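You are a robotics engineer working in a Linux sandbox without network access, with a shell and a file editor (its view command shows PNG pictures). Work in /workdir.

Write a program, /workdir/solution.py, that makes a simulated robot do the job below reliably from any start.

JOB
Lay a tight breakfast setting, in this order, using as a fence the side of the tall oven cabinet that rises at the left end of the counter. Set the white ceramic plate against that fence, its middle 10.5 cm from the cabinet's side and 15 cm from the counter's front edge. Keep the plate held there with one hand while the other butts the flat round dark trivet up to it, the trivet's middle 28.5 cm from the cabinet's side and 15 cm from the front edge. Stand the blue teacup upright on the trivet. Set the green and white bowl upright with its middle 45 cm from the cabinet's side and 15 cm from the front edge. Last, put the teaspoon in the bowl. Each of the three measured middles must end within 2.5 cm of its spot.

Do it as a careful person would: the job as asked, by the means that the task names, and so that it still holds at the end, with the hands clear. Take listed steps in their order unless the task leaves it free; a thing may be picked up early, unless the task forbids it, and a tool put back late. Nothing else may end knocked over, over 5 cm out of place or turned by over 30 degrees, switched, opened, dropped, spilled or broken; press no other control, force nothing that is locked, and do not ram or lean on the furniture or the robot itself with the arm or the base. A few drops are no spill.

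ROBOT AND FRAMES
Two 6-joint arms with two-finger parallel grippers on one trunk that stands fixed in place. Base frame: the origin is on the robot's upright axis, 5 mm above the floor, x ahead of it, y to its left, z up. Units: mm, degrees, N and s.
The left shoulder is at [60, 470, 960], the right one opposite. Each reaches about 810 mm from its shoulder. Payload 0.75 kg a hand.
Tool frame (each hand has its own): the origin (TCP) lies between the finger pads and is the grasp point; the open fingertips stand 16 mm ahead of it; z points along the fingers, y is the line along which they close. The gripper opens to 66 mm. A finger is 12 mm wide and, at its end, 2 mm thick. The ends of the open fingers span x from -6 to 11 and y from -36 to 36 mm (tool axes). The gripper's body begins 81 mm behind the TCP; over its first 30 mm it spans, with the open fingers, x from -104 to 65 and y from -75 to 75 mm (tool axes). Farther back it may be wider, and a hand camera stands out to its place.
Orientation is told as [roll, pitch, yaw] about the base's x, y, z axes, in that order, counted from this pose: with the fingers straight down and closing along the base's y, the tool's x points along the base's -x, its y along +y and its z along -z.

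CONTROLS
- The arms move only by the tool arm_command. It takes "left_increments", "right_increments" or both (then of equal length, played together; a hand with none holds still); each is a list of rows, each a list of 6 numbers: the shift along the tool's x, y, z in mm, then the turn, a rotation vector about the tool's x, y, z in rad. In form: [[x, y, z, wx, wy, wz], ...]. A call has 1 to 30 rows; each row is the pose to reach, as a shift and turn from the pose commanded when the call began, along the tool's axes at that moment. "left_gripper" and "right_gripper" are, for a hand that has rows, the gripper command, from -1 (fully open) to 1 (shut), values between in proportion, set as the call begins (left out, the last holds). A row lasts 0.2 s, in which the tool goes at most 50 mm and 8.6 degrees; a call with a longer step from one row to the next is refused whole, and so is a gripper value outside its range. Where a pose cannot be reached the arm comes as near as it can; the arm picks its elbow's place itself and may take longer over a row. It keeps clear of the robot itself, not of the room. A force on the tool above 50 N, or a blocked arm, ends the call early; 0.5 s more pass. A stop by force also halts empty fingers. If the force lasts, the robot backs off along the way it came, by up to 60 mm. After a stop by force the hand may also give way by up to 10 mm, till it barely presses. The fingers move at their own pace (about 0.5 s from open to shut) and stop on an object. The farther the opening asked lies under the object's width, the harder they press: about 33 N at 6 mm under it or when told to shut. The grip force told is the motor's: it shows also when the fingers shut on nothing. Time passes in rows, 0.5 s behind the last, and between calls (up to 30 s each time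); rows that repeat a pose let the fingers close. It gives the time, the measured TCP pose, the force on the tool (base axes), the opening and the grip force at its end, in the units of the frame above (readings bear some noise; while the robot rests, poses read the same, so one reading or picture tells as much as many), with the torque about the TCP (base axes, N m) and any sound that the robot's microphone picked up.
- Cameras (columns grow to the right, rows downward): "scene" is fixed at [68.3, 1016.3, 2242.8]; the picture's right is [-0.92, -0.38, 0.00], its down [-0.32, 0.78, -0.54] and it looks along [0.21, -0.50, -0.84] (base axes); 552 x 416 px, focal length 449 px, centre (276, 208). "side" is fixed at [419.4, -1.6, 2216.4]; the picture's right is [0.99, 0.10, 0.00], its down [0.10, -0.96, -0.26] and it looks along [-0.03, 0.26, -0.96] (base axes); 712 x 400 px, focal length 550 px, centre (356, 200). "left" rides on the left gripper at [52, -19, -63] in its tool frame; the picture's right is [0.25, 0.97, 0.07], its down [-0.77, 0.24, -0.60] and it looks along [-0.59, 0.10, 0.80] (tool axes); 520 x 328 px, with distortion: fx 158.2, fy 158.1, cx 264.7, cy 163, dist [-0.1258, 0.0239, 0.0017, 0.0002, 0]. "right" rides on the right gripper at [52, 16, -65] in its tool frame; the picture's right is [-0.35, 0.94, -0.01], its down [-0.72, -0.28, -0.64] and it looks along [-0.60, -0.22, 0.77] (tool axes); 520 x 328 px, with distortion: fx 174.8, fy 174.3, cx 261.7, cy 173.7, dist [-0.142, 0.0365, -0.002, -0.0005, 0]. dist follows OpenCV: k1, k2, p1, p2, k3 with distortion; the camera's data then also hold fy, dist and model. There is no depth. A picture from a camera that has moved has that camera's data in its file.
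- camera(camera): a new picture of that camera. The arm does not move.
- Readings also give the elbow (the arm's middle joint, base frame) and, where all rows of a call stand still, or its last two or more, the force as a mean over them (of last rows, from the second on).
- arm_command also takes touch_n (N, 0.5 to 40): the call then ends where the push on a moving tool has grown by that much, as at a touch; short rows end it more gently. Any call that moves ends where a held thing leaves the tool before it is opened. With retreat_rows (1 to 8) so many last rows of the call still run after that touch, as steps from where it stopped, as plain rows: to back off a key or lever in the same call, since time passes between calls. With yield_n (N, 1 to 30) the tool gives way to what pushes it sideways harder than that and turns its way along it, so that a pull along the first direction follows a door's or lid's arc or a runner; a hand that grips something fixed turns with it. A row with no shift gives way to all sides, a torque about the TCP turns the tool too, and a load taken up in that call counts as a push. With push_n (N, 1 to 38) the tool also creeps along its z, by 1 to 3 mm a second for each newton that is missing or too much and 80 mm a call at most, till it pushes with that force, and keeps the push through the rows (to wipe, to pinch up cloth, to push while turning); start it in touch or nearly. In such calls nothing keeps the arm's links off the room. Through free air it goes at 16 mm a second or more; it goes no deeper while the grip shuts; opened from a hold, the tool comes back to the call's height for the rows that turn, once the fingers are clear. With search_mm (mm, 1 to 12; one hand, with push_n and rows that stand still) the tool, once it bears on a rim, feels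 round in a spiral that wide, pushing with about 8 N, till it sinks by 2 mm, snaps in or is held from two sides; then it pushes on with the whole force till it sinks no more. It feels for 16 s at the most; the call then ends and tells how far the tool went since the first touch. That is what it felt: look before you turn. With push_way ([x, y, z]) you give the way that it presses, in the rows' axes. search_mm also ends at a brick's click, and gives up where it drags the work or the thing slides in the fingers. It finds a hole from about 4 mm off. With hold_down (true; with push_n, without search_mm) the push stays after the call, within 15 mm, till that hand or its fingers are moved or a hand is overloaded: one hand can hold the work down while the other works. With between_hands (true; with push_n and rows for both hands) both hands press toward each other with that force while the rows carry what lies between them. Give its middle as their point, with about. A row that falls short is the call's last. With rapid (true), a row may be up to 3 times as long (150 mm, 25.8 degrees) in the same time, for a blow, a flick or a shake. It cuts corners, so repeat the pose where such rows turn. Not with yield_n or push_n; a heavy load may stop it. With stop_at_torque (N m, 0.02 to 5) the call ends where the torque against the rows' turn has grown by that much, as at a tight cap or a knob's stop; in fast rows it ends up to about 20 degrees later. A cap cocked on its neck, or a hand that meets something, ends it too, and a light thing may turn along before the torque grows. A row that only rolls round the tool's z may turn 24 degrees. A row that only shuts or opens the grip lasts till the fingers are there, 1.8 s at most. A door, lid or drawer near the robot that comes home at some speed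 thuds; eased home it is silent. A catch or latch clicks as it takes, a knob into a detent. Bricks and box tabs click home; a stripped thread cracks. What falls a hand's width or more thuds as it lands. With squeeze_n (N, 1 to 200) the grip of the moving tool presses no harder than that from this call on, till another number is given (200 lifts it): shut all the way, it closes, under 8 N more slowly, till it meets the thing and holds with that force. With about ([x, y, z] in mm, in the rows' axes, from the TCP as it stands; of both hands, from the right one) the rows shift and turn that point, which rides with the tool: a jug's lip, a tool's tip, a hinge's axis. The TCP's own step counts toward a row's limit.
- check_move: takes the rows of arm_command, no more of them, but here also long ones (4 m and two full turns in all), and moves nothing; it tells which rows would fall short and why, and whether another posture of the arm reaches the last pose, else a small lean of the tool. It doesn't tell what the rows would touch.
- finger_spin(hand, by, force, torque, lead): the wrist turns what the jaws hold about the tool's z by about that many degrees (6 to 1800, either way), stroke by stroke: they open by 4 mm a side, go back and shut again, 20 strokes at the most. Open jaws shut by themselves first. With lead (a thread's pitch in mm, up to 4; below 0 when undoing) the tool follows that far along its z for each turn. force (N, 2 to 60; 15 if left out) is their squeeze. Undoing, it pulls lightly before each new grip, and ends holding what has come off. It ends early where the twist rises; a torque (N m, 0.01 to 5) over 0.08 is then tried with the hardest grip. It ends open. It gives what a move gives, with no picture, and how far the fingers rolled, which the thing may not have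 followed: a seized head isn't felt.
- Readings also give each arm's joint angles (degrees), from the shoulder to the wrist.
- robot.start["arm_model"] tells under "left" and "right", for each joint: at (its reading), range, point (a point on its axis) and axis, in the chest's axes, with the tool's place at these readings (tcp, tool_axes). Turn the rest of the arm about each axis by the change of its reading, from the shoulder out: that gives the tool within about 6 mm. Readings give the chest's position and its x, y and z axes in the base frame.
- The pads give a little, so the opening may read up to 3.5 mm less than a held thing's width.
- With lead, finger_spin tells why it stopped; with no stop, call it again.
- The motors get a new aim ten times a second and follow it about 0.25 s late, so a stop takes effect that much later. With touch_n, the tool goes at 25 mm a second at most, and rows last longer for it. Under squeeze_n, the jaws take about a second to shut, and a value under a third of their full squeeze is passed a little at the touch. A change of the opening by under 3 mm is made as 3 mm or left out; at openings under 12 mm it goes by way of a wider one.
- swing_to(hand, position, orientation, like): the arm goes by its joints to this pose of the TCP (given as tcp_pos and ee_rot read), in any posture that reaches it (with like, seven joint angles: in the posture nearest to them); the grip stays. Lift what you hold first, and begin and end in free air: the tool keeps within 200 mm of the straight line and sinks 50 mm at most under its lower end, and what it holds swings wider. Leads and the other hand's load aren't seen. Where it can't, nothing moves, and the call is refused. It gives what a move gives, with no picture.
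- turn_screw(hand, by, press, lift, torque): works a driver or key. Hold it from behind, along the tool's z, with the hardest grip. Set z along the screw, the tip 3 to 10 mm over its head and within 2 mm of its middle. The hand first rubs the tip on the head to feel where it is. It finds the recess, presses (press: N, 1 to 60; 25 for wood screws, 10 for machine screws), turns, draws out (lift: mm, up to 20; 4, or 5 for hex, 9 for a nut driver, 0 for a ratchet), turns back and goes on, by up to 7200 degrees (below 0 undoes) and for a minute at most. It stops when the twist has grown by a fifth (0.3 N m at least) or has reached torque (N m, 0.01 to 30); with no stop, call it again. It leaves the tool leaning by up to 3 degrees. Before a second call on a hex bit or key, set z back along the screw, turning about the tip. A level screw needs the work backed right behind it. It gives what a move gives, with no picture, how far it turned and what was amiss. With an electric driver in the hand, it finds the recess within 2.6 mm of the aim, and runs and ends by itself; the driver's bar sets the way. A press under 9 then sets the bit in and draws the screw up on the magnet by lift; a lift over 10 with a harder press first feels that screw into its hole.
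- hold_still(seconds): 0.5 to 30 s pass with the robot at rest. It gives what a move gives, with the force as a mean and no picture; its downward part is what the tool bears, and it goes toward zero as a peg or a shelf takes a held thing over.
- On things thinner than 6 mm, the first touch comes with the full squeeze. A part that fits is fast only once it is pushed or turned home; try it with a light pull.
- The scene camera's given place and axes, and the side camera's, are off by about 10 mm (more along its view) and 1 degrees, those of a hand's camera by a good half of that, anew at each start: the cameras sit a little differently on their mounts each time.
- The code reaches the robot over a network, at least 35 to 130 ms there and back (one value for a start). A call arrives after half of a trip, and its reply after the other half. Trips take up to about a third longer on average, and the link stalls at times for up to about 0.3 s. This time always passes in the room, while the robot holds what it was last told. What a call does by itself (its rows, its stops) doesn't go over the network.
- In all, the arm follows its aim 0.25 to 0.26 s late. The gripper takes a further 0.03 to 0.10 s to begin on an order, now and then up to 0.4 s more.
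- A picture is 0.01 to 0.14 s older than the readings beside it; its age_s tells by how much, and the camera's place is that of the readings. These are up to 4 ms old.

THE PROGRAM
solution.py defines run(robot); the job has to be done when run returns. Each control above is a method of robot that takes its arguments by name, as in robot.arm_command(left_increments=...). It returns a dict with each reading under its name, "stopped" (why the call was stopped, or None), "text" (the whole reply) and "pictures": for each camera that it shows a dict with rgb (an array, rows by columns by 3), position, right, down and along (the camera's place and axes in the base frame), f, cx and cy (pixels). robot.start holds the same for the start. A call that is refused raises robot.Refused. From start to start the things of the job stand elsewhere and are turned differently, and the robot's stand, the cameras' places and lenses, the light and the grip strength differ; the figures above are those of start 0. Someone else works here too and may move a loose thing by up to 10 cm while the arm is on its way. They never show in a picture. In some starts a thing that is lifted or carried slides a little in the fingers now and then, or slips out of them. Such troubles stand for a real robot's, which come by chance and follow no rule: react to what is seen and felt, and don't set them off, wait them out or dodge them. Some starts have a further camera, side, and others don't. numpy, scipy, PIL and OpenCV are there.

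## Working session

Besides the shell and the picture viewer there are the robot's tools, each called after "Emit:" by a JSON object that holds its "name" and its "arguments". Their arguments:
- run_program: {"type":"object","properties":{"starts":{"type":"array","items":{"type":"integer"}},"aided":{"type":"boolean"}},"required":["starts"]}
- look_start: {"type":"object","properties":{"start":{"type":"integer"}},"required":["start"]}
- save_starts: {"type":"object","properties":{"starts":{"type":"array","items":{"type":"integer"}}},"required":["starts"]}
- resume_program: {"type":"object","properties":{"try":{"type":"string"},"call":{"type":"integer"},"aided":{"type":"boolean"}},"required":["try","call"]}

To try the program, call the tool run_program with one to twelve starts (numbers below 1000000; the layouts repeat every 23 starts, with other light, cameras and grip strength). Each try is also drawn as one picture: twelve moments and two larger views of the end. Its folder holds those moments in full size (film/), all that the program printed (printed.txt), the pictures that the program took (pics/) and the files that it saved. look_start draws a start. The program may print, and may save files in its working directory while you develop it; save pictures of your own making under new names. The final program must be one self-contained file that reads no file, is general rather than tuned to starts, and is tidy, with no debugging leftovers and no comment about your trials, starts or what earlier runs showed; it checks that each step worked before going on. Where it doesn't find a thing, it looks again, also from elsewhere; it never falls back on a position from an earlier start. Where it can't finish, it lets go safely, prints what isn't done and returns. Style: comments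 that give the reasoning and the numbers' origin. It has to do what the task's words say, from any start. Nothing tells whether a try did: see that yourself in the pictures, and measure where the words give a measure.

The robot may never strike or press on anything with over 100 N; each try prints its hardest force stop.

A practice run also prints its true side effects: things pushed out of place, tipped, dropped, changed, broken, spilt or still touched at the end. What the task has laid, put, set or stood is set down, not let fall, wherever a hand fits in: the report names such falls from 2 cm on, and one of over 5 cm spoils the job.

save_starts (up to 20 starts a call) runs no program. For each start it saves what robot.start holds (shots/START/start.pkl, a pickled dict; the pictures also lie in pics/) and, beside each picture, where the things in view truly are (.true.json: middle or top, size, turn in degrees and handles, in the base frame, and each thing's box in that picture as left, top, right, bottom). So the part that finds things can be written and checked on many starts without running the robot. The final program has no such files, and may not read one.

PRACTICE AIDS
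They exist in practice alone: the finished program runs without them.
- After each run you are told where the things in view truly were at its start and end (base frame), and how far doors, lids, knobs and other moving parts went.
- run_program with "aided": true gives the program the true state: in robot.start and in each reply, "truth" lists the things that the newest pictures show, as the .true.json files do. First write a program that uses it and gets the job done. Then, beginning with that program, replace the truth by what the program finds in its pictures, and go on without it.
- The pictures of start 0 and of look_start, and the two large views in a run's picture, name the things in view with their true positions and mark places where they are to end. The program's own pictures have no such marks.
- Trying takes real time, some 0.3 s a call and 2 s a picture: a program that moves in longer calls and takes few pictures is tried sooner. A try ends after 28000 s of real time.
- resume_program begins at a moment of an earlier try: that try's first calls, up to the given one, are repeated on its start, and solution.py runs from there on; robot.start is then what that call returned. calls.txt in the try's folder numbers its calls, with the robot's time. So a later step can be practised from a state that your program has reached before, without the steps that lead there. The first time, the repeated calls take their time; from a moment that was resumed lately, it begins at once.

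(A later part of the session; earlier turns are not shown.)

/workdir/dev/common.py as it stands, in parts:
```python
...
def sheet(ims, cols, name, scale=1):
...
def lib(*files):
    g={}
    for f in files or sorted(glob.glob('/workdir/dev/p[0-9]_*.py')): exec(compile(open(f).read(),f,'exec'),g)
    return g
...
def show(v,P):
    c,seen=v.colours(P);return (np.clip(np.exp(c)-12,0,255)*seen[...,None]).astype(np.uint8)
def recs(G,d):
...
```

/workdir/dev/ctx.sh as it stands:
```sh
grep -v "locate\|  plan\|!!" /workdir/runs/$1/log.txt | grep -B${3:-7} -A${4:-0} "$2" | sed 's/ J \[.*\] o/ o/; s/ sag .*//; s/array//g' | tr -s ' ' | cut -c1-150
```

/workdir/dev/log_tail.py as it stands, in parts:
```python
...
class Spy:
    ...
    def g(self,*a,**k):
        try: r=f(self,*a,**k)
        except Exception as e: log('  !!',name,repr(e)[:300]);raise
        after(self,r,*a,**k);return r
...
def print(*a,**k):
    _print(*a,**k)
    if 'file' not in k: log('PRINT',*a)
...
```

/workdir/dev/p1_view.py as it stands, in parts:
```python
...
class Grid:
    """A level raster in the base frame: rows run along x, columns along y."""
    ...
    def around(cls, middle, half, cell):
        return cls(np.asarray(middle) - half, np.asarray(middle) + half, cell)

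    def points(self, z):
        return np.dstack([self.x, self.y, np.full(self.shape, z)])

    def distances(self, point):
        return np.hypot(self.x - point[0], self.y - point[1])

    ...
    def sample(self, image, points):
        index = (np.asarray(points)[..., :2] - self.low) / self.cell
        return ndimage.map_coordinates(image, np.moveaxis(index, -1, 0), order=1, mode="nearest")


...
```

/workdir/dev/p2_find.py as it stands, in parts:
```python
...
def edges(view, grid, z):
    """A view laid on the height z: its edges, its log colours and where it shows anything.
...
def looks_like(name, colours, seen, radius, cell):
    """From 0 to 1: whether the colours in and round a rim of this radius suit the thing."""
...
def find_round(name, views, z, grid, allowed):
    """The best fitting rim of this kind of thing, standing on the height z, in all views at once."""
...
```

```bash
cd /workdir/dev; cat p6_job.py log_tail.py
```

```text
# The job's measures: from the cabinet's side and from the front edge.
SPOTS = {"plate": (105, 150), "trivet": (285, 150), "bowl": (450, 150)}
BUTTED = SPOTS["trivet"][0] - SPOTS["plate"][0]  # from the plate's middle to the trivet's
# How near its target a thing must be seen, in the job's order. Of the 25 mm that the job allows,
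# the rest is left to errors of measurement; cup and spoon need only be well on and in.
NEAR_ENOUGH = {"plate": 11, "trivet": 11, "cup": 25, "bowl": 14, "spoon": 50}
# The openings with which the fingers come to each thing, and leave it again.
OPENINGS = {"plate": 26, "trivet": 0, "cup": 32, "bowl": 36, "spoon": 30}
RUN_UP = 12  # the fingers come down this far behind the trivet, to be sure of missing its top


def on_fingertips(place, axes):
    """The tool pose that stands the fingertips' lower corner on a place."""
    return pose(place - 16 * axes[:, 2] + 6 * abs(axes[2, 0]) * UP, axes)


def carried(tool, origin, target, spin):
    """Where the tool ends if what it holds goes from origin to target, turned by the matrix spin."""
    return pose(target + spin @ (tool[:3, 3] - origin), spin @ tool[:3, :3])


class Job:
    def __init__(self, robot):
        self.left, self.right = self.arms = Arm(robot, "left"), Arm(robot, "right")
        self.scene = Scene(robot, self.arms)
        self.things = self.scene.things
        self.engaged = {}  # for each hand that is down at a thing, that thing's name
        self.holder = None  # the hand that is holding the plate against the fence
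        self.near_enough, self.shortfalls = dict(NEAR_ENOUGH), set()

    def free_arms(self):
        return [arm for arm in self.arms if arm not in self.engaged and arm.mount_error is not None]

    def target(self, name):
        counter, things = self.scene.counter, self.things
        if name == "plate":
            return counter.at(things["plate"].radius, SPOTS["plate"][1])
        if name == "trivet":
            return things["plate"].place + BUTTED * unit(counter.at(*SPOTS["trivet"]) - things["plate"].place)
        if name == "cup":
            return things["trivet"].place + things["trivet"].height * UP
        return counter.at(*SPOTS["bowl"]) if name == "bowl" else things["bowl"].place

    def in_place(self, name):
        return name in self.things and apart(self.things[name].place, self.target(name)) < self.near_enough[name]

    def undone(self):
        """The things from the first one on that was not last seen in its place."""
        return list(itertools.dropwhile(self.in_place, NEAR_ENOUGH))

    def see(self, name, near, arm):
        return self.scene.seek(name, near, self.free_arms(), self.scene.look(arm))

    def close_in(self, name, plan):
        """Bring a hand up to a thing, looking on the way; gives the plan's (arm, start, end)."""
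        thing = self.things.get(name) or self.scene.seek(name, None, self.free_arms())
        hovering = None
        for _ in range(4):
            choice = plan(thing)
            if choice is None:
                self.scene.seek(name, thing.place, self.free_arms())
                raise Setback(f"no hand can get at the {name}")
            arm, start, end = choice
            hover, planned = arm.eased(backed_off(start, 90)), thing
            if arm is hovering and np.linalg.norm(difference(hover, arm.tool)) < 30:
                break
            self.scene.bring(arm, hover, self.free_arms())
            thing, hovering = self.see(name, thing.place, arm), arm
        if thing.lies_like(planned):
            arm.grip(OPENINGS[name])
            arm.settle(arm.eased(backed_off(start, 45)))
            thing = self.scene.find(name, self.scene.look(arm), thing.place)
        if thing is None or not thing.lies_like(planned):
            raise Setback(f"the {name} is no longer seen where it was")
        self.engaged[arm] = name
        return arm, shifted(start, thing.place - planned.place), end

    def take_hold(self, arm, tool):
        self.scene.misses.append(tool)  # until it has worked
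        arm.move(backed_off(tool, 22), 9)
        if np.linalg.norm(difference(backed_off(tool, 22), arm.tool)[:3]) > 14:
            raise Setback(f"the hand is held up on its way down to the {self.engaged[arm]}")
        if self.engaged[arm] == "spoon":  # pinched off the counter, where an open finger may hold the hand up
            arm.stroke(shifted(tool, (arm.opening / 2 * abs(tool[2, 1]) - 2) * UP), 9)
            arm.grip(14)
            arm.stroke(shifted(tool, -4 * UP), 9)
        else:
            arm.press(tool, 9)
        arm.grip(0, squeeze=32)
        if not arm.pinching:
            raise Setback(f"the fingers have missed the {self.engaged[arm]}")
        self.scene.misses.pop()

    def holds(self, arm):
        """On a spoon that rolls onto its thin side the soft pads read as shut, so there only a slip tells."""
        return not arm.slipped and (arm.pinching or self.engaged[arm] == "spoon")

    def check_hold(self, arm):
        if not self.holds(arm):
            raise Setback(f"the {self.engaged[arm]} is no longer between the fingers")

    def let_go(self, arm):
        """Open and draw back: along the fingers from under the plate's rim, else first upward.

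        The hand stops pressing down before it opens, or a finger would drag the cup over by its rim.
        """
        if arm is self.holder:
            self.holder = None
            for other in self.free_arms():  # it may still be close by
                self.scene.park(other)
        name = self.engaged.pop(arm)
        if name in ("cup", "bowl"):
            arm.stroke(shifted(arm.tool, 1.5 * UP), 4)
        arm.grip(OPENINGS[name])
        if name != "plate":
            arm.stroke(arm.eased(shifted(arm.tool, 20 * UP), bend=12), 8)
        arm.move(arm.eased(backed_off(arm.tool, 30)), 12)
        arm.move(arm.eased(backed_off(arm.tool, 70)))
        arm.grip(WIDE_OPEN)

    def plan_plate(self, plate):
        """Pinch the front rim, one finger under it: that leaves the plate's right side free."""
        starts, slide = [], self.target("plate") - plate.place
        for aside, tilt, roll in itertools.product((0, 15, -15, 30), (45, 40), (-90, 90)):
            toward = azimuth(self.scene.counter.back) + aside
            rim = plate.place - plate.radius * heading(toward) + (plate.height - 2) * UP
            dislike = max(0.8 * aside, -aside / 3) + 45 - tilt  # a wrist to the right is in the other hand's way
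            starts.append((dislike, backed_off(pose(rim, attitude(toward, tilt, roll)), 5)))
        return Planner(self.scene, "plate").choose([self.left], starts, lambda tool: [(0, shifted(tool, slide))])

    def set_plate(self):
        """Slide the plate up to the fence, and keep hold of it there."""
        arm, held, _ = self.close_in("plate", self.plan_plate)
        self.take_hold(arm, held)
        plate = self.things["plate"]
        # Stop short and measure, then press lightly on the fence.
        short, pressed = (self.scene.counter.at(plate.radius + gap, SPOTS["plate"][1]) for gap in (20, -4))
        held = shifted(held, short - plate.place)
        arm.settle(held, 14)
        self.check_hold(arm)
        arm.stroke(shifted(arm.tool, pressed - self.see("plate", short, arm).place), 5)
        self.check_hold(arm)
        self.see("plate", pressed, arm)
        self.holder = arm

    def plan_trivet(self, trivet):
        """Push its edge with the shut fingertips, as far toward the plate as one posture serves.

        Fingers that lean far must do so like a chisel, or their broad end rides up over the edge.
        If there is no room behind the trivet, a short push at an angle comes first.
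        """
        planner, arms, butted = Planner(self.scene, "trivet"), self.free_arms(), self.target("trivet")
        whole, straight = apart(butted, trivet.place), azimuth(butted - trivet.place)

        def behind(place, way):
            for toward, tilt, roll in itertools.product(range(0, 360, 15), range(0, 46, 5), (90, -90, 0, 180)):
                axes = attitude(toward, tilt, roll)
                x, y, z = way @ axes
                overhang = (0.1 * abs(x) + 0.45 * abs(y) - z) / -axes[2, 2]  # the fingers widen upward
                if (tilt or not roll) and abs(axes[2, 0]) < 0.3 and z > -0.2:
                    dislike = tilt / 5 + 60 * max(overhang - 0.15, 0)
                    yield dislike, on_fingertips(place - (trivet.radius + 4) * way, axes)

        if planner.choose(arms, behind(butted, heading(straight)), lambda tool: [(0, tool)]) is None:
            return None
        for angle in (0, 40, -40, 75, -75):
            way = heading(straight + angle)
            if angle:
                lengths = [(0, 50)] if planner.has_room(trivet.place + 50 * way) else []
            else:
                lengths = [(0, whole)] + [(20 + (whole - part) / 5, part) for part in np.arange(40, whole - 40, 20)]
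            choice = planner.choose(arms, behind(trivet.place - RUN_UP * way, way), lambda tool: [
                (dislike, shifted(tool, (RUN_UP + length) * way)) for dislike, length in lengths])
            if choice:
                return choice
        return None

    def push_trivet(self):
        """A disc that is pushed at one point strays, so push in short legs and aim anew after each."""
        arm, start, end = self.close_in("trivet", self.plan_trivet)
        trivet, goal = self.things["trivet"], self.target("trivet")
        lead = trivet.radius + 4  # from the fingertips to its middle
        planned = self.scene.on_counter(apply(end, 16 * UP)) + lead * unit(end[:3, 3] - start[:3, 3])
        if apart(planned, goal) > 30:
            goal = planned
        # The edge is only 10 mm high, and fingers that drag jam: feel for the counter, then keep just over it.
        arm.stroke(shifted(start, -2 * UP), 9)
        rise = np.clip(arm.tool[2, 3] - start[2, 3], -1, 4) * UP
        for _ in range(10):
            rest, way = apart(goal, trivet.place), unit(goal - trivet.place)
            leg = rest if rest < 30 else min(45, rest - 20)  # a short last leg, or it slides under the plate's rim
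            bound_for = trivet.place + leg * way
            for place in (trivet.place - 9 * way, bound_for + 1.5 * UP):
                arm.stroke(on_fingertips(place - lead * way + rise, start[:3, :3]), 8)
            if leg == rest:
                break
            trivet = self.scene.find("trivet", self.scene.look(arm), bound_for)
            if trivet is None or apart(trivet.place, bound_for) > 20:
                raise Setback("the trivet has not come along with the fingers")
            lead = np.clip(lead + 0.6 * (trivet.place - bound_for) @ way, trivet.radius - 8, trivet.radius + 10)
        arm.move(shifted(arm.tool, 12 * UP - 8 * way), 10)
        self.let_go(arm)
        views = self.scene.look(arm)
        self.scene.seek("trivet", goal, self.free_arms(), views)
        self.scene.recheck("plate", views)

    def butt_trivet(self):
        """Push the trivet with the free hand; only if that can't get there is the plate let go first."""
        trivet = self.things.get("trivet") or self.scene.seek("trivet", None, self.free_arms())
        if self.plan_trivet(trivet) is None:
            if apart(trivet.place, self.target("trivet")) < 16:  # no hand can better it, and it is within the measure
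                self.near_enough["trivet"] = 16
                return
            if self.holder:
                self.shortfalls.add("holding the plate while the trivet was butted up to it: "
                                    "only the hand that held the plate can reach there")
                self.let_go(self.holder)
        self.push_trivet()

    def plan_vessel(self, name, thing):
        """Pinch the wall, one finger inside. The hand leans as the wall does, and may tip along it.

        If no hand reaches both the thing and its target, the plan ends on a free place between.
        """
        wall = {"cup": 6, "bowl": 20}[name]  # degrees from upright
        planner, target, starts = Planner(self.scene, name), self.target(name), []
        for around, tip, more in itertools.product(range(0, 360, 10), range(-60, 61, 5), (0, 12)):
            out = heading(around)
            if (thing.handle is None or out @ thing.handle < 0.6) and (abs(tip) > 30 or not more):
                # Tipped fingers cut across the wall's curve, and must go lower to get as much of it.
                rim = thing.place + (thing.radius - 2) * out + thing.height * UP - abs(tip) / 15 * (out + UP)
                for roll in (90, -90):
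                    axes = attitude(around + 180, wall + more, roll) @ turn([0, 1, 0], tip)
                    starts.append(((tip / 13) ** 2 + 2 * more, backed_off(pose(rim, axes), -5)))
        stops = [(0, target)] + [(100 + apart(place, target) / 5, place) for place in planner.free_places()
                                 if apart(place, target) < 220 and apart(place, thing.place) > 60]

        def ends(tool):
            for (dislike, place), yaw in itertools.product(stops, range(-90, 91, 15)):
                yield dislike + abs(yaw) / 10, carried(tool, thing.place, place, turn(UP, yaw))

        return planner.choose(self.free_arms(), starts, ends)

    def plan_spoon(self, spoon):
        """Pinch the handle; lay the head on the bowl's floor and the handle on its rim.

        A far spoon takes a leaning grip, which may not fit into the bowl. Then the plan ends on
        the counter instead, near enough for an upright grip.
        """
        if spoon.handle is None:
            return None
        bowl, planner, starts = self.things["bowl"], Planner(self.scene, "spoon"), []
        for toward, tilt, side, along in itertools.product(range(0, 360, 20), range(0, 56, 5), (1, -1), (0, 20)):
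            z = attitude(toward, tilt)[:, 2]
            y = side * unit(np.cross(z, spoon.handle))
            if (tilt or not toward) and abs(y[2]) < 0.6:
                # Where one fingertip is higher, it could pass over the handle: the lower one shall sweep it in.
                tips = spoon.place + along * spoon.handle + 8 * y[2] * flat(y)
                tool = on_fingertips(tips, np.column_stack([np.cross(y, z), y, z]))
                starts.append((tilt / 4 + 40 * abs(y[2]) + 100 * y[2] ** 2 + along / 2, tool))
        head = spoon.place - spoon.radius * spoon.handle + 8 * UP
        stops = [place for place in planner.free_places()
                 if apart(place, bowl.place) < 260 and apart(place, spoon.place) > 60]

        def ends(tool):
            for yaw, slope, roll in itertools.product(range(-180, 180, 15), (32, 26), (0, 20, -20)):
                out = turn(UP, yaw) @ spoon.handle
                spin = turn(np.cross(out, UP), slope) @ turn(out, roll) @ turn(UP, yaw)
                rim = bowl.place + (bowl.radius - 2) * out + (bowl.height + 9) * UP
                chord = 2 * (bowl.radius - 4) * np.cos(np.radians(slope))
                dislike = abs(yaw) / 30 + (32 - slope) / 2 + abs(roll) / 2
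                yield dislike, carried(tool, head, rim - chord * spin @ spoon.handle, spin)
            for place in stops:
                yield 60 + self.scene.counter.measure(place)[1] / 10, shifted(tool, place - spoon.place)

        return planner.choose(self.free_arms(), starts, ends)

    def carry(self, name):
        """Pick up the cup, the bowl or the spoon, and set it down where the plan ends."""
        plan = self.plan_spoon if name == "spoon" else lambda thing: self.plan_vessel(name, thing)
        arm, start, end = self.close_in(name, plan)
        goal = apply(end @ np.linalg.inv(start), self.things[name].place)
        self.take_hold(arm, start)
        bend, lean = (EASY_BEND, 1) if name == "spoon" else (LOADED_BEND, 0)
        if name != "spoon" and not arm.reaches(start, bend):  # slide it nearer before lifting it
            start = arm.eased(start, bend, lean)
            arm.stroke(start, 9)
        # It goes no higher than it must, so that it can't fall far: just over what it is bound for,
        # even if it hangs askew in the pinch.
        base = {"cup": "trivet", "spoon": "bowl"}.get(name) if end[2, 3] > start[2, 3] + 1 else None
        level = start[2, 3] + {None: 24, "trivet": 32, "bowl": self.things["bowl"].height + 45}[base]
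        over_start, over_end = (arm.eased(shifted(tool, (level - tool[2, 3]) * UP), bend, lean)
                                for tool in (start, end))
        try:
            arm.settle(over_start, 12)
            self.check_hold(arm)
            arm.settle(over_end, 20)
            if base:
                planned = self.things[base]
                self.scene.recheck(base, self.scene.look(arm), slack=22)  # the load hides much of it
                if self.things[base] is not planned:
                    raise Setback(f"the {base} is no longer where it was")
            self.check_hold(arm)
        except (Setback, Trouble):
            if self.holds(arm):
                arm.settle(over_start, 20)
                arm.lower(start)
            raise
        arm.lower(end)
        self.let_go(arm)
        self.see(name, goal, arm)

    def inspect(self):
        """Look at the whole setting once more."""
        views = self.scene.look_at(self.target("trivet"), self.free_arms())
        for name in NEAR_ENOUGH:
            if not self.scene.recheck(name, views):
                views = self.scene.look_at(self.scene.on_counter(self.things[name].place), self.free_arms())
                if not self.scene.recheck(name, views):
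                    self.shortfalls.add(f"making sure at the end that the {name} is still in its place")

    def recover(self):
        """Take off any hand that a setback left at a thing, and see where that thing is now."""
        for arm, name in list(self.engaged.items()):
            if arm is not self.holder:
                near = self.scene.on_counter(arm.tool[:3, 3])
                self.let_go(arm)
                self.see(name, near, arm)

    def step(self, name):
        if self.holder and name != "trivet":
            self.let_go(self.holder)
        if name == "plate":
            self.set_plate()
        elif name == "trivet":
            self.butt_trivet()
        else:
            self.carry(name)

    def work(self):
        """Always take the first step whose thing isn't seen in its place."""
        self.scene.survey()
        setbacks = []
        for _ in range(20):  # five steps, and the rest to spare for detours and setbacks
            try:
                self.recover()
                if not self.undone():
                    self.inspect()
                if not self.undone():
                    return
                self.step(self.undone()[0])
            except Setback as setback:
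                setbacks.append(str(setback))
                if setbacks.count(str(setback)) > 4:  # that is no longer chance
                    raise
                print(f"Setback: {setback}.")

    def stand_clear(self):
        for arm in (self.right, self.left):
            if arm in self.engaged:
                self.let_go(arm)
            self.scene.park(arm)


def run(robot):
    job = Job(robot)
    for part in (job.work, job.stand_clear):
        try:
            part()
        except (Setback, Trouble, robot.Refused) as problem:
            print(f"Giving up: {problem}.")
    missing = sorted(job.shortfalls) + [f"putting the {name} in its place" for name in job.undone()]
    print("Not done: " + "; ".join(missing) + "." if missing else "The setting is laid.")


import pickle, time, traceback
np.set_printoptions(precision=1,suppress=True,linewidth=220)
LOG=open('log.txt','w');REC=[];TRUTH={};NAMES={'plate':'side plate','trivet':'round trivet','cup':'teacup','bowl':'cereal bowl','spoon':'teaspoon','jar':'honey jar'}
def log(*a,**k): print(*a,**k,file=LOG,flush=True)
def tframe():
    c=TRUTH['back counter']; k=c['size'][0]/600; U=heading(c['yaw']);V=np.cross(UP,U)
    return Counter(np.array(c['top'])-340*k*U-250*k*V,U,V)
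def tr(n):
    t=TRUTH.get(NAMES[n])
    if not t: return ''
    C=tframe();c=np.array(t['centre'],float)
    if n=='cup': c=c-13*unit(flat(np.array(t['handles'][0])-c))
    return f"TRUE {C.measure(c)[:2].round()} z{np.array(t['foot_top_z'])-C.corner[2]} tilt {t['tilt']} yaw {t['yaw']}"
class Spy:
    def __init__(s,r):
        s.r=r;s.start=r.start;s.Refused=r.Refused;s.n=0;s.upd(r.start)
        if globals().get('NOSIDE') and int(r.start['left_tcp_pos'][2]*10)%2:log('PRINT noside'); s.start['pictures'].pop('side',None)
    def upd(s,r):
        t=r.get('truth')
        if t:
            for x in (t['things'] if isinstance(t,dict) else t): TRUTH[x['name']]=x
        if 'left_tcp_pos' in r: s.last=r
        return r
    def __getattr__(s,n):
        def f(**k): s.n+=1;return s.upd(getattr(s.r,n)(**k))
        return f
def wrap(cls,name,after):
    f=getattr(cls,name)
    def g(self,*a,**k):
        try: r=f(self,*a,**k)
        except Exception as e: log('  !!',name,repr(e)[:300]);raise
        after(self,r,*a,**k);return r
    setattr(cls,name,g)
SC=[];JOB=[]
wrap(Job,'__init__',lambda s,r,*a:JOB.append(s))
def uvh(T): return (SC[0].counter.measure(T[:3,3]) if SC and SC[0].counter else T[:3,3]).round()
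wrap(Scene,'__init__',lambda s,r,*a:SC.append(s))
def watch(a):
    n=JOB[0].engaged.get(a) if JOB else None
    if n: a.lastn=n;a.left=3
    a.left=getattr(a,'left',0)-1
    if a.left>=0 and a.lastn in globals().get('WATCH',()): a.robot.r.camera(camera=a.name);return ' W '+a.lastn+tr(a.lastn)[4:]
    return ''
wrap(Arm,'stroke',lambda s,r,goal,*a,**k:log(f'   #{s.robot.n} mv',s.name[0],uvh(goal),'miss',difference(s.tool,goal),'J',np.round(s.robot.last[s.name+'_joint angles']).astype(int),'o',s.opening,'sag',s.sag,watch(s)))
wrap(Arm,'grip',lambda s,r,*a,**k:log(f'   #{s.robot.n} grip',s.name[0],a,k,s.opening,uvh(s.tool),watch(s)))
wrap(SpeckleMap,'locate',lambda s,r,v:log('  locate',v.name,r,v.error))
def _found(s,r,name,views,near=None,reach=125,lifted=0.):
    t=DEBUG['found'];log('  find',name,'OK' if r else 'NO',f'{t.score:.2f} r{t.radius}',s.counter.measure(t.place).round(),'' if t.handle is None else round(azimuth(t.handle)),tr(name),*['HELD '+tr(n) for n in JOB[0].engaged.values() if n in('cup','spoon')])
    REC.append(dict(name=name,views=[v.__dict__ for v in views],near=near,reach=reach,lifted=lifted,z=s.map.z,counter=s.counter.__dict__,truth=dict(TRUTH),found=t.__dict__))
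wrap(Scene,'find',_found)
wrap(Planner,'choose',lambda s,r,*a,**k:log('  plan',f"{DEBUG['cost']:.0f}",*((r[0].name,*[(uvh(p),r[0].split(p)[3:].round()) for p in r[1:]]) if r else ())))
_print=print
def print(*a,**k):
    _print(*a,**k)
    if 'file' not in k: log('PRINT',*a)
_run=run
def run(robot):
    t0=time.process_time()
    try: _run(Spy(robot))
    except Exception: log(traceback.format_exc());raise
    finally:
        log('cpu',time.process_time()-t0,*[n+' '+tr(n) for n in list(NAMES)[:5]],sep='\n')
        for r in REC:
            for v in r['views']: v['rgb']=v['rgb'].astype(np.uint8)
        pickle.dump(REC,open('rec.pkl','wb'))
        if SC: cv2.imwrite('bare.png',(SC[0].map.bare*200+SC[0].vacated*55).astype(np.uint8)[::-1,::-1])
```

```bash
cd /workdir; grep -v "locate\|!!" runs/033_start0/log.txt | sed 's/ J \[.*\] o/ o/; s/ sag .*//; s/array//g' | tr -s ' ' | cut -c1-170 | grep -n "find\|PRINT\|grip" | head -50
```

```text
1:PRINT noside
5: #4 grip l (66.0,) {} 66.0 [ 176. 249. 1148.] 
9: #8 grip r (66.0,) {} 66.0 [ 177. -249. 1146.] 
19: find trivet OK 0.72 r72.0 [487. 97. 0.] TRUE [496. 101.] z[-1. 11.] tilt 0 yaw -84.0
20: find plate OK 0.63 r99.0 [298. 149. 0.] TRUE [305. 152.] z[ 0. 21.] tilt 0 yaw -84.0
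21: find bowl OK 0.73 r69.0 [697. 99. 0.] TRUE [713. 100.] z[ 0. 65.] tilt 0 yaw 117.0
22: find cup OK 0.66 r42.0 [491. 281. 0.] 75 TRUE [504. 288.] z[ 0. 63.] tilt 0 yaw 78.0
23: find jar OK 0.51 r31.535 [711. 375. 0.] TRUE [728. 378.] z[ 0. 119.] tilt 0 yaw -107.0
24: find spoon OK 0.58 r70.0 [589. 318. 0.] -142 TRUE [602. 325.] z[ 0. 14.] tilt 0 yaw 39.0
28: find plate OK 0.90 r97.0 [298. 147. 0.] TRUE [305. 152.] z[ 0. 21.] tilt 0 yaw -84.0
30: #43 grip l (26,) {} 26.0 [346. -4. 94.] 
32: find plate OK 0.88 r99.0 [298. 149. 0.] TRUE [305. 152.] z[ 0. 21.] tilt 0 yaw -84.0
35: #50 grip l (0,) {'squeeze': 32} 4.8 [321. 52. 22.] 
41: find plate NO 0.17 r103.0 [129. 147. 0.] TRUE [135. 146.] z[-16. 58.] tilt 13 yaw -93.0
51:PRINT Setback: the plate is nowhere to be seen.
52: #59 grip l (26,) {} 21.2 [143. 59. 28.] 
55: #62 grip l (66.0,) {} 66.0 [162. -12. 92.] 
56: find plate NO 0.25 r103.0 [130. 166. 0.] TRUE [134. 149.] z[ 0. 21.] tilt 0 yaw -94.0
60: find plate NO 0.28 r103.0 [134. 141. 0.] TRUE [134. 149.] z[ 0. 21.] tilt 0 yaw -94.0
61: find plate NO 0.29 r103.0 [134. 141. 0.] TRUE [134. 149.] z[ 0. 21.] tilt 0 yaw -94.0
64: find plate NO 0.39 r99.0 [130. 145. 0.] TRUE [134. 149.] z[ 0. 21.] tilt 0 yaw -94.0
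67: find plate NO 0.34 r97.0 [131. 147. 0.] TRUE [134. 149.] z[ 0. 21.] tilt 0 yaw -94.0
70: find plate NO 0.30 r95.0 [133. 148. 0.] TRUE [134. 149.] z[ 0. 21.] tilt 0 yaw -94.0
73: find plate NO 0.23 r95.0 [515. 259. 0.] TRUE [134. 149.] z[ 0. 21.] tilt 0 yaw -94.0
76: find plate NO 0.30 r103.0 [752. 129. 0.] TRUE [134. 149.] z[ 0. 21.] tilt 0 yaw -94.0
79: find plate NO 0.20 r97.0 [464. 280. 0.] TRUE [134. 149.] z[ 0. 21.] tilt 0 yaw -94.0
82: find plate NO 0.20 r95.0 [685. 411. 0.] TRUE [134. 149.] z[ 0. 21.] tilt 0 yaw -94.0
85: find plate NO 0.17 r95.0 [864. 230. 0.] TRUE [134. 149.] z[ 0. 21.] tilt 0 yaw -94.0
86:PRINT Setback: the plate is nowhere to be seen.
89: find plate NO 0.39 r99.0 [131. 145. 0.] TRUE [134. 149.] z[ 0. 21.] tilt 0 yaw -94.0
92: find plate NO 0.34 r97.0 [131. 147. 0.] TRUE [134. 149.] z[ 0. 21.] tilt 0 yaw -94.0
95: find plate NO 0.31 r101.0 [760. 90. 0.] TRUE [134. 149.] z[ 0. 21.] tilt 0 yaw -94.0
98: find plate NO 0.23 r101.0 [516. 235. 0.] TRUE [134. 149.] z[ 0. 21.] tilt 0 yaw -94.0
101: find plate NO 0.30 r103.0 [750. 131. 0.] TRUE [134. 149.] z[ 0. 21.] tilt 0 yaw -94.0
104: find plate NO 0.21 r97.0 [463. 280. 0.] TRUE [134. 149.] z[ 0. 21.] tilt 0 yaw -94.0
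107: find plate NO 0.23 r95.0 [955. 85. 0.] TRUE [134. 149.] z[ 0. 21.] tilt 0 yaw -94.0
110: find plate NO 0.17 r99.0 [873. 234. 0.] TRUE [134. 149.] z[ 0. 21.] tilt 0 yaw -94.0
111:PRINT Setback: the plate is nowhere to be seen.
114: find plate NO 0.39 r99.0 [130. 145. 0.] TRUE [134. 149.] z[ 0. 21.] tilt 0 yaw -94.0
117: find plate NO 0.35 r97.0 [131. 147. 0.] TRUE [134. 149.] z[ 0. 21.] tilt 0 yaw -94.0
120: find plate NO 0.30 r95.0 [133. 148. 0.] TRUE [134. 149.] z[ 0. 21.] tilt 0 yaw -94.0
123: find plate NO 0.23 r101.0 [516. 236. 0.] TRUE [134. 149.] z[ 0. 21.] tilt 0 yaw -94.0
126: find plate NO 0.31 r103.0 [750. 131. 0.] TRUE [134. 149.] z[ 0. 21.] tilt 0 yaw -94.0
129: find plate NO 0.20 r97.0 [463. 280. 0.] TRUE [134. 149.] z[ 0. 21.] tilt 0 yaw -94.0
132: find plate NO 0.23 r97.0 [958. 86. 0.] TRUE [134. 149.] z[ 0. 21.] tilt 0 yaw -94.0
135: find plate NO 0.18 r103.0 [885. 239. 0.] TRUE [134. 149.] z[ 0. 21.] tilt 0 yaw -94.0
136:PRINT Setback: the plate is nowhere to be seen.
139: find plate NO 0.38 r99.0 [131. 145. 0.] TRUE [134. 149.] z[ 0. 21.] tilt 0 yaw -94.0
142: find plate NO 0.34 r97.0 [131. 147. 0.] TRUE [134. 149.] z[ 0. 21.] tilt 0 yaw -94.0
145: find plate NO 0.31 r95.0 [133. 148. 0.] TRUE [134. 149.] z[ 0. 21.] tilt 0 yaw -94.0
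```

```bash
cd /workdir; sh dev/ctx.sh 033_start15 "PRINT Setback" 12 1 | head -90
```

```text
 #64 mv l [133. 45. 23.] miss [ 1.7 1.7 2.2 0.9 -0.1 -0.3] o 3.8
 find plate OK 0.65 r95.0 [ 96. 150. 0.] TRUE [ 98. 146.] z[-5. 32.] tilt 4 yaw -83.0
 #69 mv r [591. 43. 165.] miss [ 0.9 -0.8 0.7 0.1 0.2 0.1] o 65.9
 #70 mv r [591. 43. 100.] miss [-0.4 0.4 -0.2 0.3 0.4 -0.3] o 65.9
 find trivet OK 0.73 r75.0 [499. 95. 0.] TRUE [487. 100.] z[-1. 11.] tilt 0 yaw -86.0
 #74 grip r (0,) {} 0.0 [584. 45. 97.] 
 #75 mv r [591. 53. 57.] miss [-0.7 1.5 0.3 0.1 0.2 0.4] o 0.0
 find trivet OK 0.45 r72.0 [503. 95. 0.] TRUE [487. 100.] z[-1. 11.] tilt 0 yaw -86.0
 #79 mv r [593. 68. 13.] miss [-3.1 1.4 4.1 0.3 0.4 0.1] o 0.0
 #80 mv r [587. 70. 17.] miss [-2.1 -1.5 0.1 0.3 0.3 -0.2] o 0.0
 #81 mv r [535. 83. 19.] miss [0.4 1. 0.4 0.5 0.2 0. ] o 0.0
 find trivet NO 0.29 r75.0 [458. 112. 0.] TRUE [445. 114.] z[-1. 11.] tilt 0 yaw -88.0
PRINT Setback: the trivet has not come along with the fingers.
 #85 grip r (0,) {} 0.0 [533. 83. 19.] 
--
 #88 mv r [538. 49. 137.] miss [ 0.4 0.3 0.8 0. -0.2 0.1] o 0.0
 #89 grip r (66.0,) {} 65.9 [538. 49. 138.] 
 find trivet OK 0.57 r75.0 [457. 111. 0.] TRUE [444. 115.] z[-1. 11.] tilt 0 yaw -87.0
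 #93 mv r [562. 60. 100.] miss [-1.8 0.7 0.6 0.3 0.3 -0.1] o 65.9
 find trivet OK 0.66 r72.0 [460. 111. 0.] TRUE [444. 115.] z[-1. 11.] tilt 0 yaw -87.0
 #97 grip r (0,) {} 0.0 [562. 57. 96.] 
 #98 mv r [555. 74. 57.] miss [-1.6 1. 0. 0. 0.4 -0. ] o 0.0
 find trivet OK 0.44 r72.0 [460. 112. 0.] TRUE [444. 115.] z[-1. 11.] tilt 0 yaw -87.0
 #102 mv r [548. 89. 13.] miss [-2.6 -1.3 4.8 0.2 0.6 0.2] o 0.0
 #103 mv r [546. 90. 18.] miss [-0.2 0.3 -0.3 0.3 0.4 -0. ] o 0.0
 #104 mv r [493. 101. 19.] miss [-0.5 1. 0.8 0.2 0.3 -0. ] o 0.0
 find trivet NO 0.27 r78.0 [411. 122. 0.] TRUE [402. 125.] z[-1. 11.] tilt 0 yaw -90.0
PRINT Setback: the trivet has not come along with the fingers.
 #108 grip r (0,) {} 0.0 [492. 100. 20.] 
--
 #111 mv r [506. 69. 137.] miss [-1.6 1.4 -0.2 0.1 0.1 0.1] o 0.0
 #112 grip r (66.0,) {} 65.9 [504. 67. 137.] 
 find trivet OK 0.63 r75.0 [411. 123. 0.] TRUE [401. 126.] z[-1. 11.] tilt 0 yaw -89.0
 #116 mv r [524. 77. 100.] miss [-1.4 0.7 0.8 0.2 0.4 -0.3] o 65.9
 find trivet OK 0.64 r72.0 [420. 123. 0.] TRUE [401. 126.] z[-1. 11.] tilt 0 yaw -89.0
 #120 grip r (0,) {} 0.0 [525. 75. 98.] 
 #121 mv r [520. 92. 57.] miss [-2. 0.3 0.9 0.1 0.3 -0.1] o 0.0
 find trivet OK 0.45 r78.0 [408. 122. 0.] TRUE [401. 126.] z[-1. 11.] tilt 0 yaw -89.0
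 #125 mv r [498. 102. 13.] miss [-0.1 -1.8 4. -0. 0.5 -0.1] o 0.0
 #126 mv r [500. 99. 17.] miss [-0.7 -0.2 0.8 0.1 0.2 0.1] o 0.0
 #127 mv r [448. 110. 18.] miss [ 0.7 0.4 -0.8 0.1 0. -0. ] o 0.0
 find trivet NO 0.39 r78.0 [362. 132. 0.] TRUE [359. 137.] z[-1. 11.] tilt 0 yaw -91.0
PRINT Setback: the trivet has not come along with the fingers.
 #131 grip r (0,) {} 0.0 [447. 111. 18.] 
--
 #134 mv r [468. 86. 135.] miss [-0.8 1.7 1.8 -0. 0.1 0.1] o 0.0
 #135 grip r (66.0,) {} 65.9 [467. 85. 140.] 
 find trivet OK 0.62 r75.0 [369. 136. 0.] TRUE [358. 138.] z[-1. 11.] tilt 0 yaw -91.0
 #139 mv r [482. 96. 100.] miss [-1.3 -0.9 -1.5 0. 0.4 -0.2] o 65.9
 find trivet OK 0.66 r75.0 [371. 136. 0.] TRUE [358. 138.] z[-1. 11.] tilt 0 yaw -91.0
 #143 grip r (0,) {} 0.0 [484. 94. 96.] 
 #144 mv r [475. 107. 57.] miss [-1.8 0.2 0.7 0.1 0.2 -0.1] o 0.0
 find trivet OK 0.49 r78.0 [365. 136. 0.] TRUE [358. 138.] z[-1. 11.] tilt 0 yaw -91.0
 #148 mv r [458. 119. 13.] miss [-0.8 0.3 4.4 0.2 0.4 0.3] o 0.0
 #149 mv r [458. 117. 17.] miss [ 2. 2. -0.2 0.4 -0.2 -0. ] o 0.0
 #150 mv r [405. 126. 19.] miss [ 2.2 2.1 0.8 0.2 -0.1 -0.1] o 0.0
 find trivet NO 0.39 r75.0 [324. 145. 0.] TRUE [314. 149.] z[-1. 11.] tilt 0 yaw -93.0
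PRINT Setback: the trivet has not come along with the fingers.
 #154 grip r (0,) {} 0.0 [403. 128. 20.] 
```

```bash
cd /workdir/dev; cat common.py; cat t66.py; ls ../runs/033_start15/pics | head -80 | tr '\n' ' '
```

```text
import pickle, json, glob, numpy as np, cv2
def load(s): return pickle.load(open(f'/workdir/shots/{s}/start.pkl','rb'))
def truth(s):
    t={}
    for f in glob.glob(f'/workdir/shots/{s}/pics/*.true.json'):
        for th in json.load(open(f))['things']: t[th['name']]=th
    return t
def sheet(ims, cols, name, scale=1):
    h=max(i.shape[0] for i in ims); w=max(i.shape[1] for i in ims)
    rows=(len(ims)+cols-1)//cols
    S=np.zeros((rows*h,cols*w,3),np.uint8)
    for k,i in enumerate(ims):
        if i.ndim==2: i=np.dstack([i]*3)
        S[k//cols*h:k//cols*h+i.shape[0],k%cols*w:k%cols*w+i.shape[1]]=i
    if scale!=1: S=cv2.resize(S,None,fx=scale,fy=scale,interpolation=cv2.INTER_AREA if scale<1 else cv2.INTER_CUBIC)
    cv2.imwrite(name,S[:,:,::-1])
def frame(t):
    c=t['back counter']; k=c['size'][0]/600; a=np.radians(c['yaw'])
    U=np.array([np.cos(a),np.sin(a)]);V=np.array([-U[1],U[0]])
    O=np.array(c['top'][:2])-340*k*U-250*k*V
    return O,U,V,c['top'][2],k
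def lib(*files):
    g={}
    for f in files or sorted(glob.glob('/workdir/dev/p[0-9]_*.py')): exec(compile(open(f).read(),f,'exec'),g)
    return g
def surveys():
    for f in sorted(glob.glob('/workdir/runs/00[67]_*/log.pkl')):
        s=int(f.split('start')[1].split('/')[0]);yield s,pickle.load(open(f,'rb'))
np.set_printoptions(precision=1,suppress=True,linewidth=200)
def mkviews(G,L):
    R=G['Rotation']
    def mk(c,p,r): return G['View'](c,p,G['pose'](r[c+'_tcp_pos'],R.from_euler('xyz',r[c+'_ee_rot'],degrees=True).as_matrix()@G['FINGERS_DOWN']) if c in('left','right') else None)
    vs=[mk(c,p,r) for tag,c,p,r in L]
    for h in('left','right'):
        e=G['mount_error']([v for v in vs if v.name==h])
        for v in vs:
            if v.name==h and e is not None: v.mount=G['shifted'](v.mount,e);v.correct(v.error)
    return [v for v,l in list(zip(vs,L))[4:] if l[0]=='look' or not v.on_hand]
def regviews(G):
    reg={s:(z,p) for s,z,p in pickle.load(open('/workdir/dev/reg.pkl','rb'))}
    for s,L in surveys():
        z,P=reg[s];views=mkviews(G,L)
        for v,(p,w) in zip(views,P): v.correct(p);v.white=w
        yield s,z,views
def show(v,P):
    c,seen=v.colours(P);return (np.clip(np.exp(c)-12,0,255)*seen[...,None]).astype(np.uint8)
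def recs(G,d):
    R=pickle.load(open(f'/workdir/runs/{d}/rec.pkl','rb'))
    for r in R:
        vs=[]
        for x in r['views']:
            v=G['View'].__new__(G['View']);v.shut=False;v.__dict__.update(x);v.rgb=v.rgb.astype(np.float32);vs.append(v)
        r['views']=vs;r['counter']=G['Counter'](**r['counter'])
    return R
from common import *
G=lib();globals().update(G)
R=recs(G,'029_start9');ims=[]
K=[k for k,r in enumerate(R) if r['name']=='spoon' and r['found']['score']<0.45][:5]
for k in K[:2]+K[3:5]:
    r=R[k];g=Grid.around(r['truth']['teaspoon']['centre'],110,0.7)
    for v in r['views']: ims.append(show(v,g.points(r['z']+6))[::-1,::-1])
sheet(ims,4,'/tmp/a.png')
000_left.json 000_left.png 000_right.json 000_right.png 000_scene.json 000_scene.png 000_side.json 000_side.png 011_scene.json 011_scene.png 014_left.json 014_left.png 018_right.json 018_right.png 019_scene.json 019_scene.png 023_right.json 023_right.png 026_right.json 026_right.png 030_right.json 030_right.png 034_right.json 034_right.png 040_left.json 040_left.png 043_left.json 043_left.png 047_left.json 047_left.png 050_left.json 050_left.png 054_left.json 054_left.png 060_left.json 060_left.png 061_scene.json 061_scene.png 065_left.json 065_left.png 066_scene.json 066_scene.png 075_left.json 075_left.png 076_scene.json 076_scene.png 079_left.json 079_left.png 080_scene.json 080_scene.png 086_right.json 086_right.png 087_scene.json 087_scene.png 091_right.json 091_right.png 092_scene.json 092_scene.png 098_right.json 098_right.png 099_scene.json 099_scene.png 107_right.json 107_right.png 108_scene.json 108_scene.png 111_right.json 111_right.png 112_scene.json 112_scene.png 116_right.json 116_right.png 117_scene.json 117_scene.png 123_right.json 123_right.png 124_scene.json 124_scene.png 131_right.json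 131_right.png 
```

```bash
cd /workdir/dev; cat > t67.py <<'E'
from common import *
G=lib();globals().update(G)
ims=[]
R=recs(G,'033_start15')
K=[k for k,r in enumerate(R) if r['name']=='trivet' and r['found']['score']<0.42]
for k in K[:1]:
    r=R[k];g=Grid.around(r['found']['place'],160,1.0)
    for v in r['views']: ims.append(show(v,g.points(r['z']+9))[::-1,::-1])
    ims.append(r['views'][0].rgb.astype(np.uint8))
R=recs(G,'033_start0')
K=[k for k,r in enumerate(R) if r['name']=='plate' and r['found']['score']<0.45]
for k in [K[0],K[1],K[2]]:
    r=R[k];g=Grid.around(r['found']['place'],160,1.0)
    for v in r['views']: ims.append(show(v,g.points(r['z']+20))[::-1,::-1])
    ims.append(r['views'][0].rgb.astype(np.uint8))
    print([ (v.name,v.white,v.error) for v in r['views']])
sheet(ims,3,'/tmp/a.png')
E
python3 t67.py; grep -B3 "find plate NO" ../runs/033_start0/log.txt | grep locate | head -5
```

```text
[('left', array([5.2, 5.1, 5. ], dtype=float32), array([ 4.5, -8.1, 13.1,  2.5, -3. , -2.4])), ('scene', array([5.2, 5.2, 5. ], dtype=float32), array([  3.3,  -7. , -14.4,   0.1,  -0.4,  -1.2]))]
[('left', array([5.3, 5.2, 5.1], dtype=float32), array([-13.2,  -4.1,  -3.2,   1.2,  -0.1,   0.6])), ('scene', array([5.2, 5.2, 5. ], dtype=float32), array([  3.3,  -7. , -14.4,   0.1,  -0.4,  -1.2]))]
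[('left', array([5.3, 5.2, 5.1], dtype=float32), array([-6.5, -1.4,  2.8,  4.7,  0.7,  0.1])), ('scene', array([5.2, 5.2, 5. ], dtype=float32), array([  3.3,  -7. , -14.4,   0.1,  -0.4,  -1.2]))]
  locate left 0 [ 4.5 -8.1 13.1  2.5 -3.  -2.4]
  locate left 64 [-13.2  -4.1  -3.2   1.2  -0.1   0.6]
  locate left 105 [-6.5 -1.4  2.8  4.7  0.7  0.1]
  locate left 167 [-4.9  1.   2.5  4.4 -0.8  0.1]
  locate left 198 [-5.6 -3.2  4.9  4.1 -1.2 -0.6]
```

View /tmp/a.png

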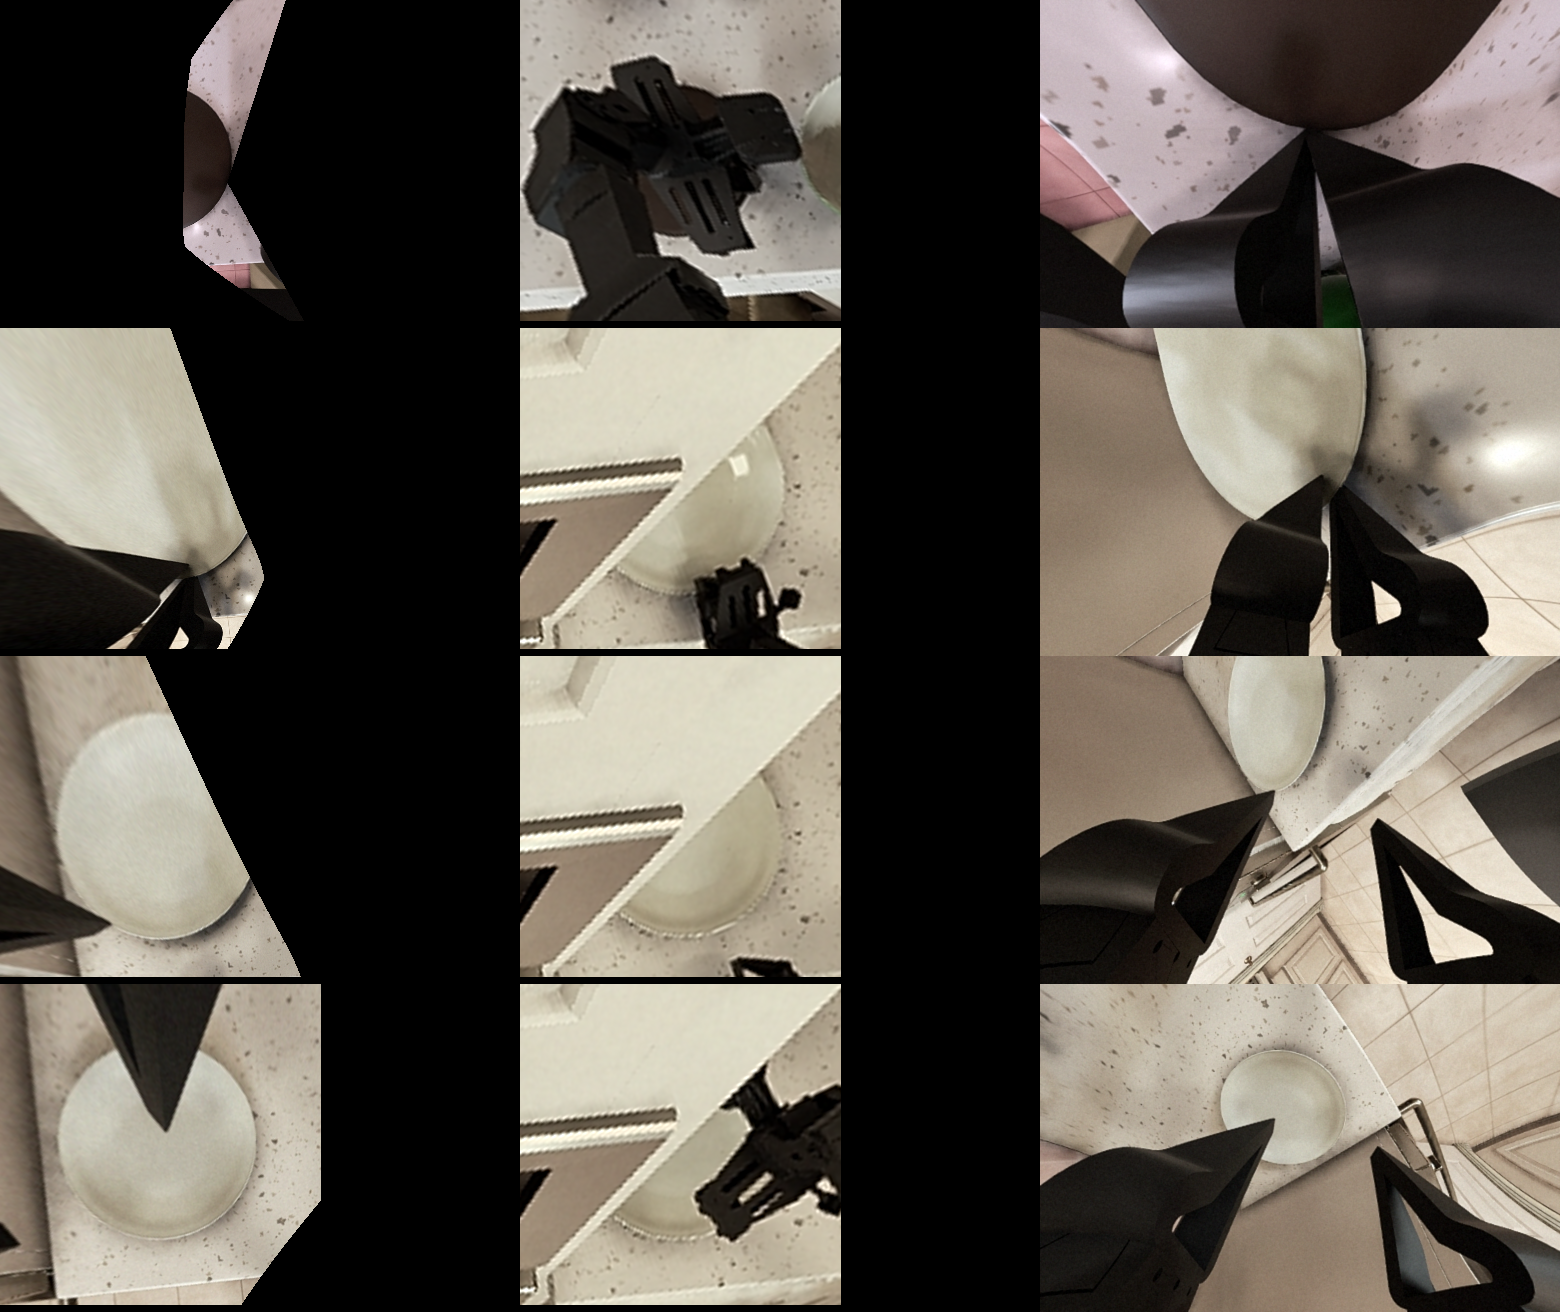

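```bash
cd /workdir/dev; cat > t68.py <<'E'
from common import *
G=lib();globals().update(G)
for d,name in (('033_start15','trivet'),('033_start0','plate')):
    R=recs(G,d)
    K=[k for k,r in enumerate(R) if r['name']==name][:9]
    for k in K:
        r=R[k];c=np.r_[r['found']['place'][:2],r['z']];g=Grid.around(c,180,2.0)
        out=[]
        for v in r['views'][:3]:
            t=find_round(name,[v],r['z'],g,1.0*(g.distances(c)<30))
            f,col,seen=edges(v,g,r['z']+t.height)
            out.append(f"{v.name} {t.score:.2f} r{t.radius} {(t.place-c)[:2]} like {g.sample(looks_like(name,col,seen,t.radius,2.0),[t.place])[0]:.2f}")
        print(d,k,f"{r['found']['score']:.2f}",*out,sep=' | ')
E
python3 t68.py
```

```text
033_start15 | 0 | 0.73 | right 0.56 r75.0 [-0.4 -0.5] like 1.00 | right 0.36 r75.0 [-0.7 -3.8] like 1.00 | scene 0.68 r78.0 [-0.6 -3. ] like 1.00
033_start15 | 10 | 0.73 | right 0.54 r72.0 [ 3.9 -1. ] like 1.00 | scene 0.37 r72.0 [-5.8  1.9] like 1.00
033_start15 | 11 | 0.45 | right 0.48 r72.0 [2.2 3.2] like 1.00 | scene 0.17 r75.0 [-27.   9.] like 1.00
033_start15 | 12 | 0.29 | right 0.42 r72.0 [0.9 0.1] like 1.00 | scene 0.11 r75.0 [-27.   -6.7] like 1.00
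033_start15 | 13 | 0.57 | right 0.56 r72.0 [2.3 1. ] like 1.00 | scene 0.45 r75.0 [-0.5 -0.9] like 1.00
033_start15 | 14 | 0.66 | right 0.51 r72.0 [3.4 0.8] like 1.00 | scene 0.30 r72.0 [-2.1 -1. ] like 1.00
033_start15 | 15 | 0.44 | right 0.50 r72.0 [1.8 2.3] like 1.00 | scene 0.17 r75.0 [ -1.5 -10.3] like 1.00
033_start15 | 16 | 0.27 | right 0.41 r72.0 [ 2.4 -4.8] like 1.00 | scene 0.18 r72.0 [ -9.1 -27.4] like 1.00
033_start15 | 17 | 0.63 | right 0.57 r75.0 [1.9 2.3] like 1.00 | scene 0.53 r75.0 [-0.3 -0.7] like 1.00
033_start0 | 1 | 0.63 | left 0.48 r99.0 [0.5 0.5] like 1.00 | left 0.40 r101.0 [ 1.3 -0.4] like 1.00 | scene 0.50 r95.0 [ 3.7 -1.5] like 1.00
033_start0 | 6 | 0.90 | left 0.53 r97.0 [-0.8  0.1] like 1.00 | scene 0.55 r99.0 [1.1 0.3] like 1.00
033_start0 | 7 | 0.88 | left 0.44 r99.0 [0.6 0.7] like 1.00 | scene 0.55 r99.0 [-0.5 -0.3] like 1.00
033_start0 | 8 | 0.17 | left 0.14 r95.0 [25.1 12.4] like 1.00 | scene 0.11 r103.0 [-0.3 -0.1] like 1.00
033_start0 | 9 | 0.25 | left 0.40 r103.0 [-1.9  2.7] like 1.00 | scene 0.10 r95.0 [-5.8  1.3] like 1.00
033_start0 | 10 | 0.28 | left 0.47 r99.0 [4.4 3.1] like 1.00 | scene 0.08 r103.0 [-7.5 -6. ] like 1.00
033_start0 | 11 | 0.29 | left 0.48 r99.0 [4.1 3.4] like 1.00 | scene 0.08 r103.0 [-8.1 -5.4] like 1.00
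033_start0 | 12 | 0.39 | left 0.58 r99.0 [-0.1 -0.5] like 1.00 | scene 0.13 r95.0 [ 1.6 -3.7] like 1.00
033_start0 | 13 | 0.34 | left 0.56 r97.0 [-0.2  0.7] like 1.00 | scene 0.12 r99.0 [17.  -2.5] like 1.00
```

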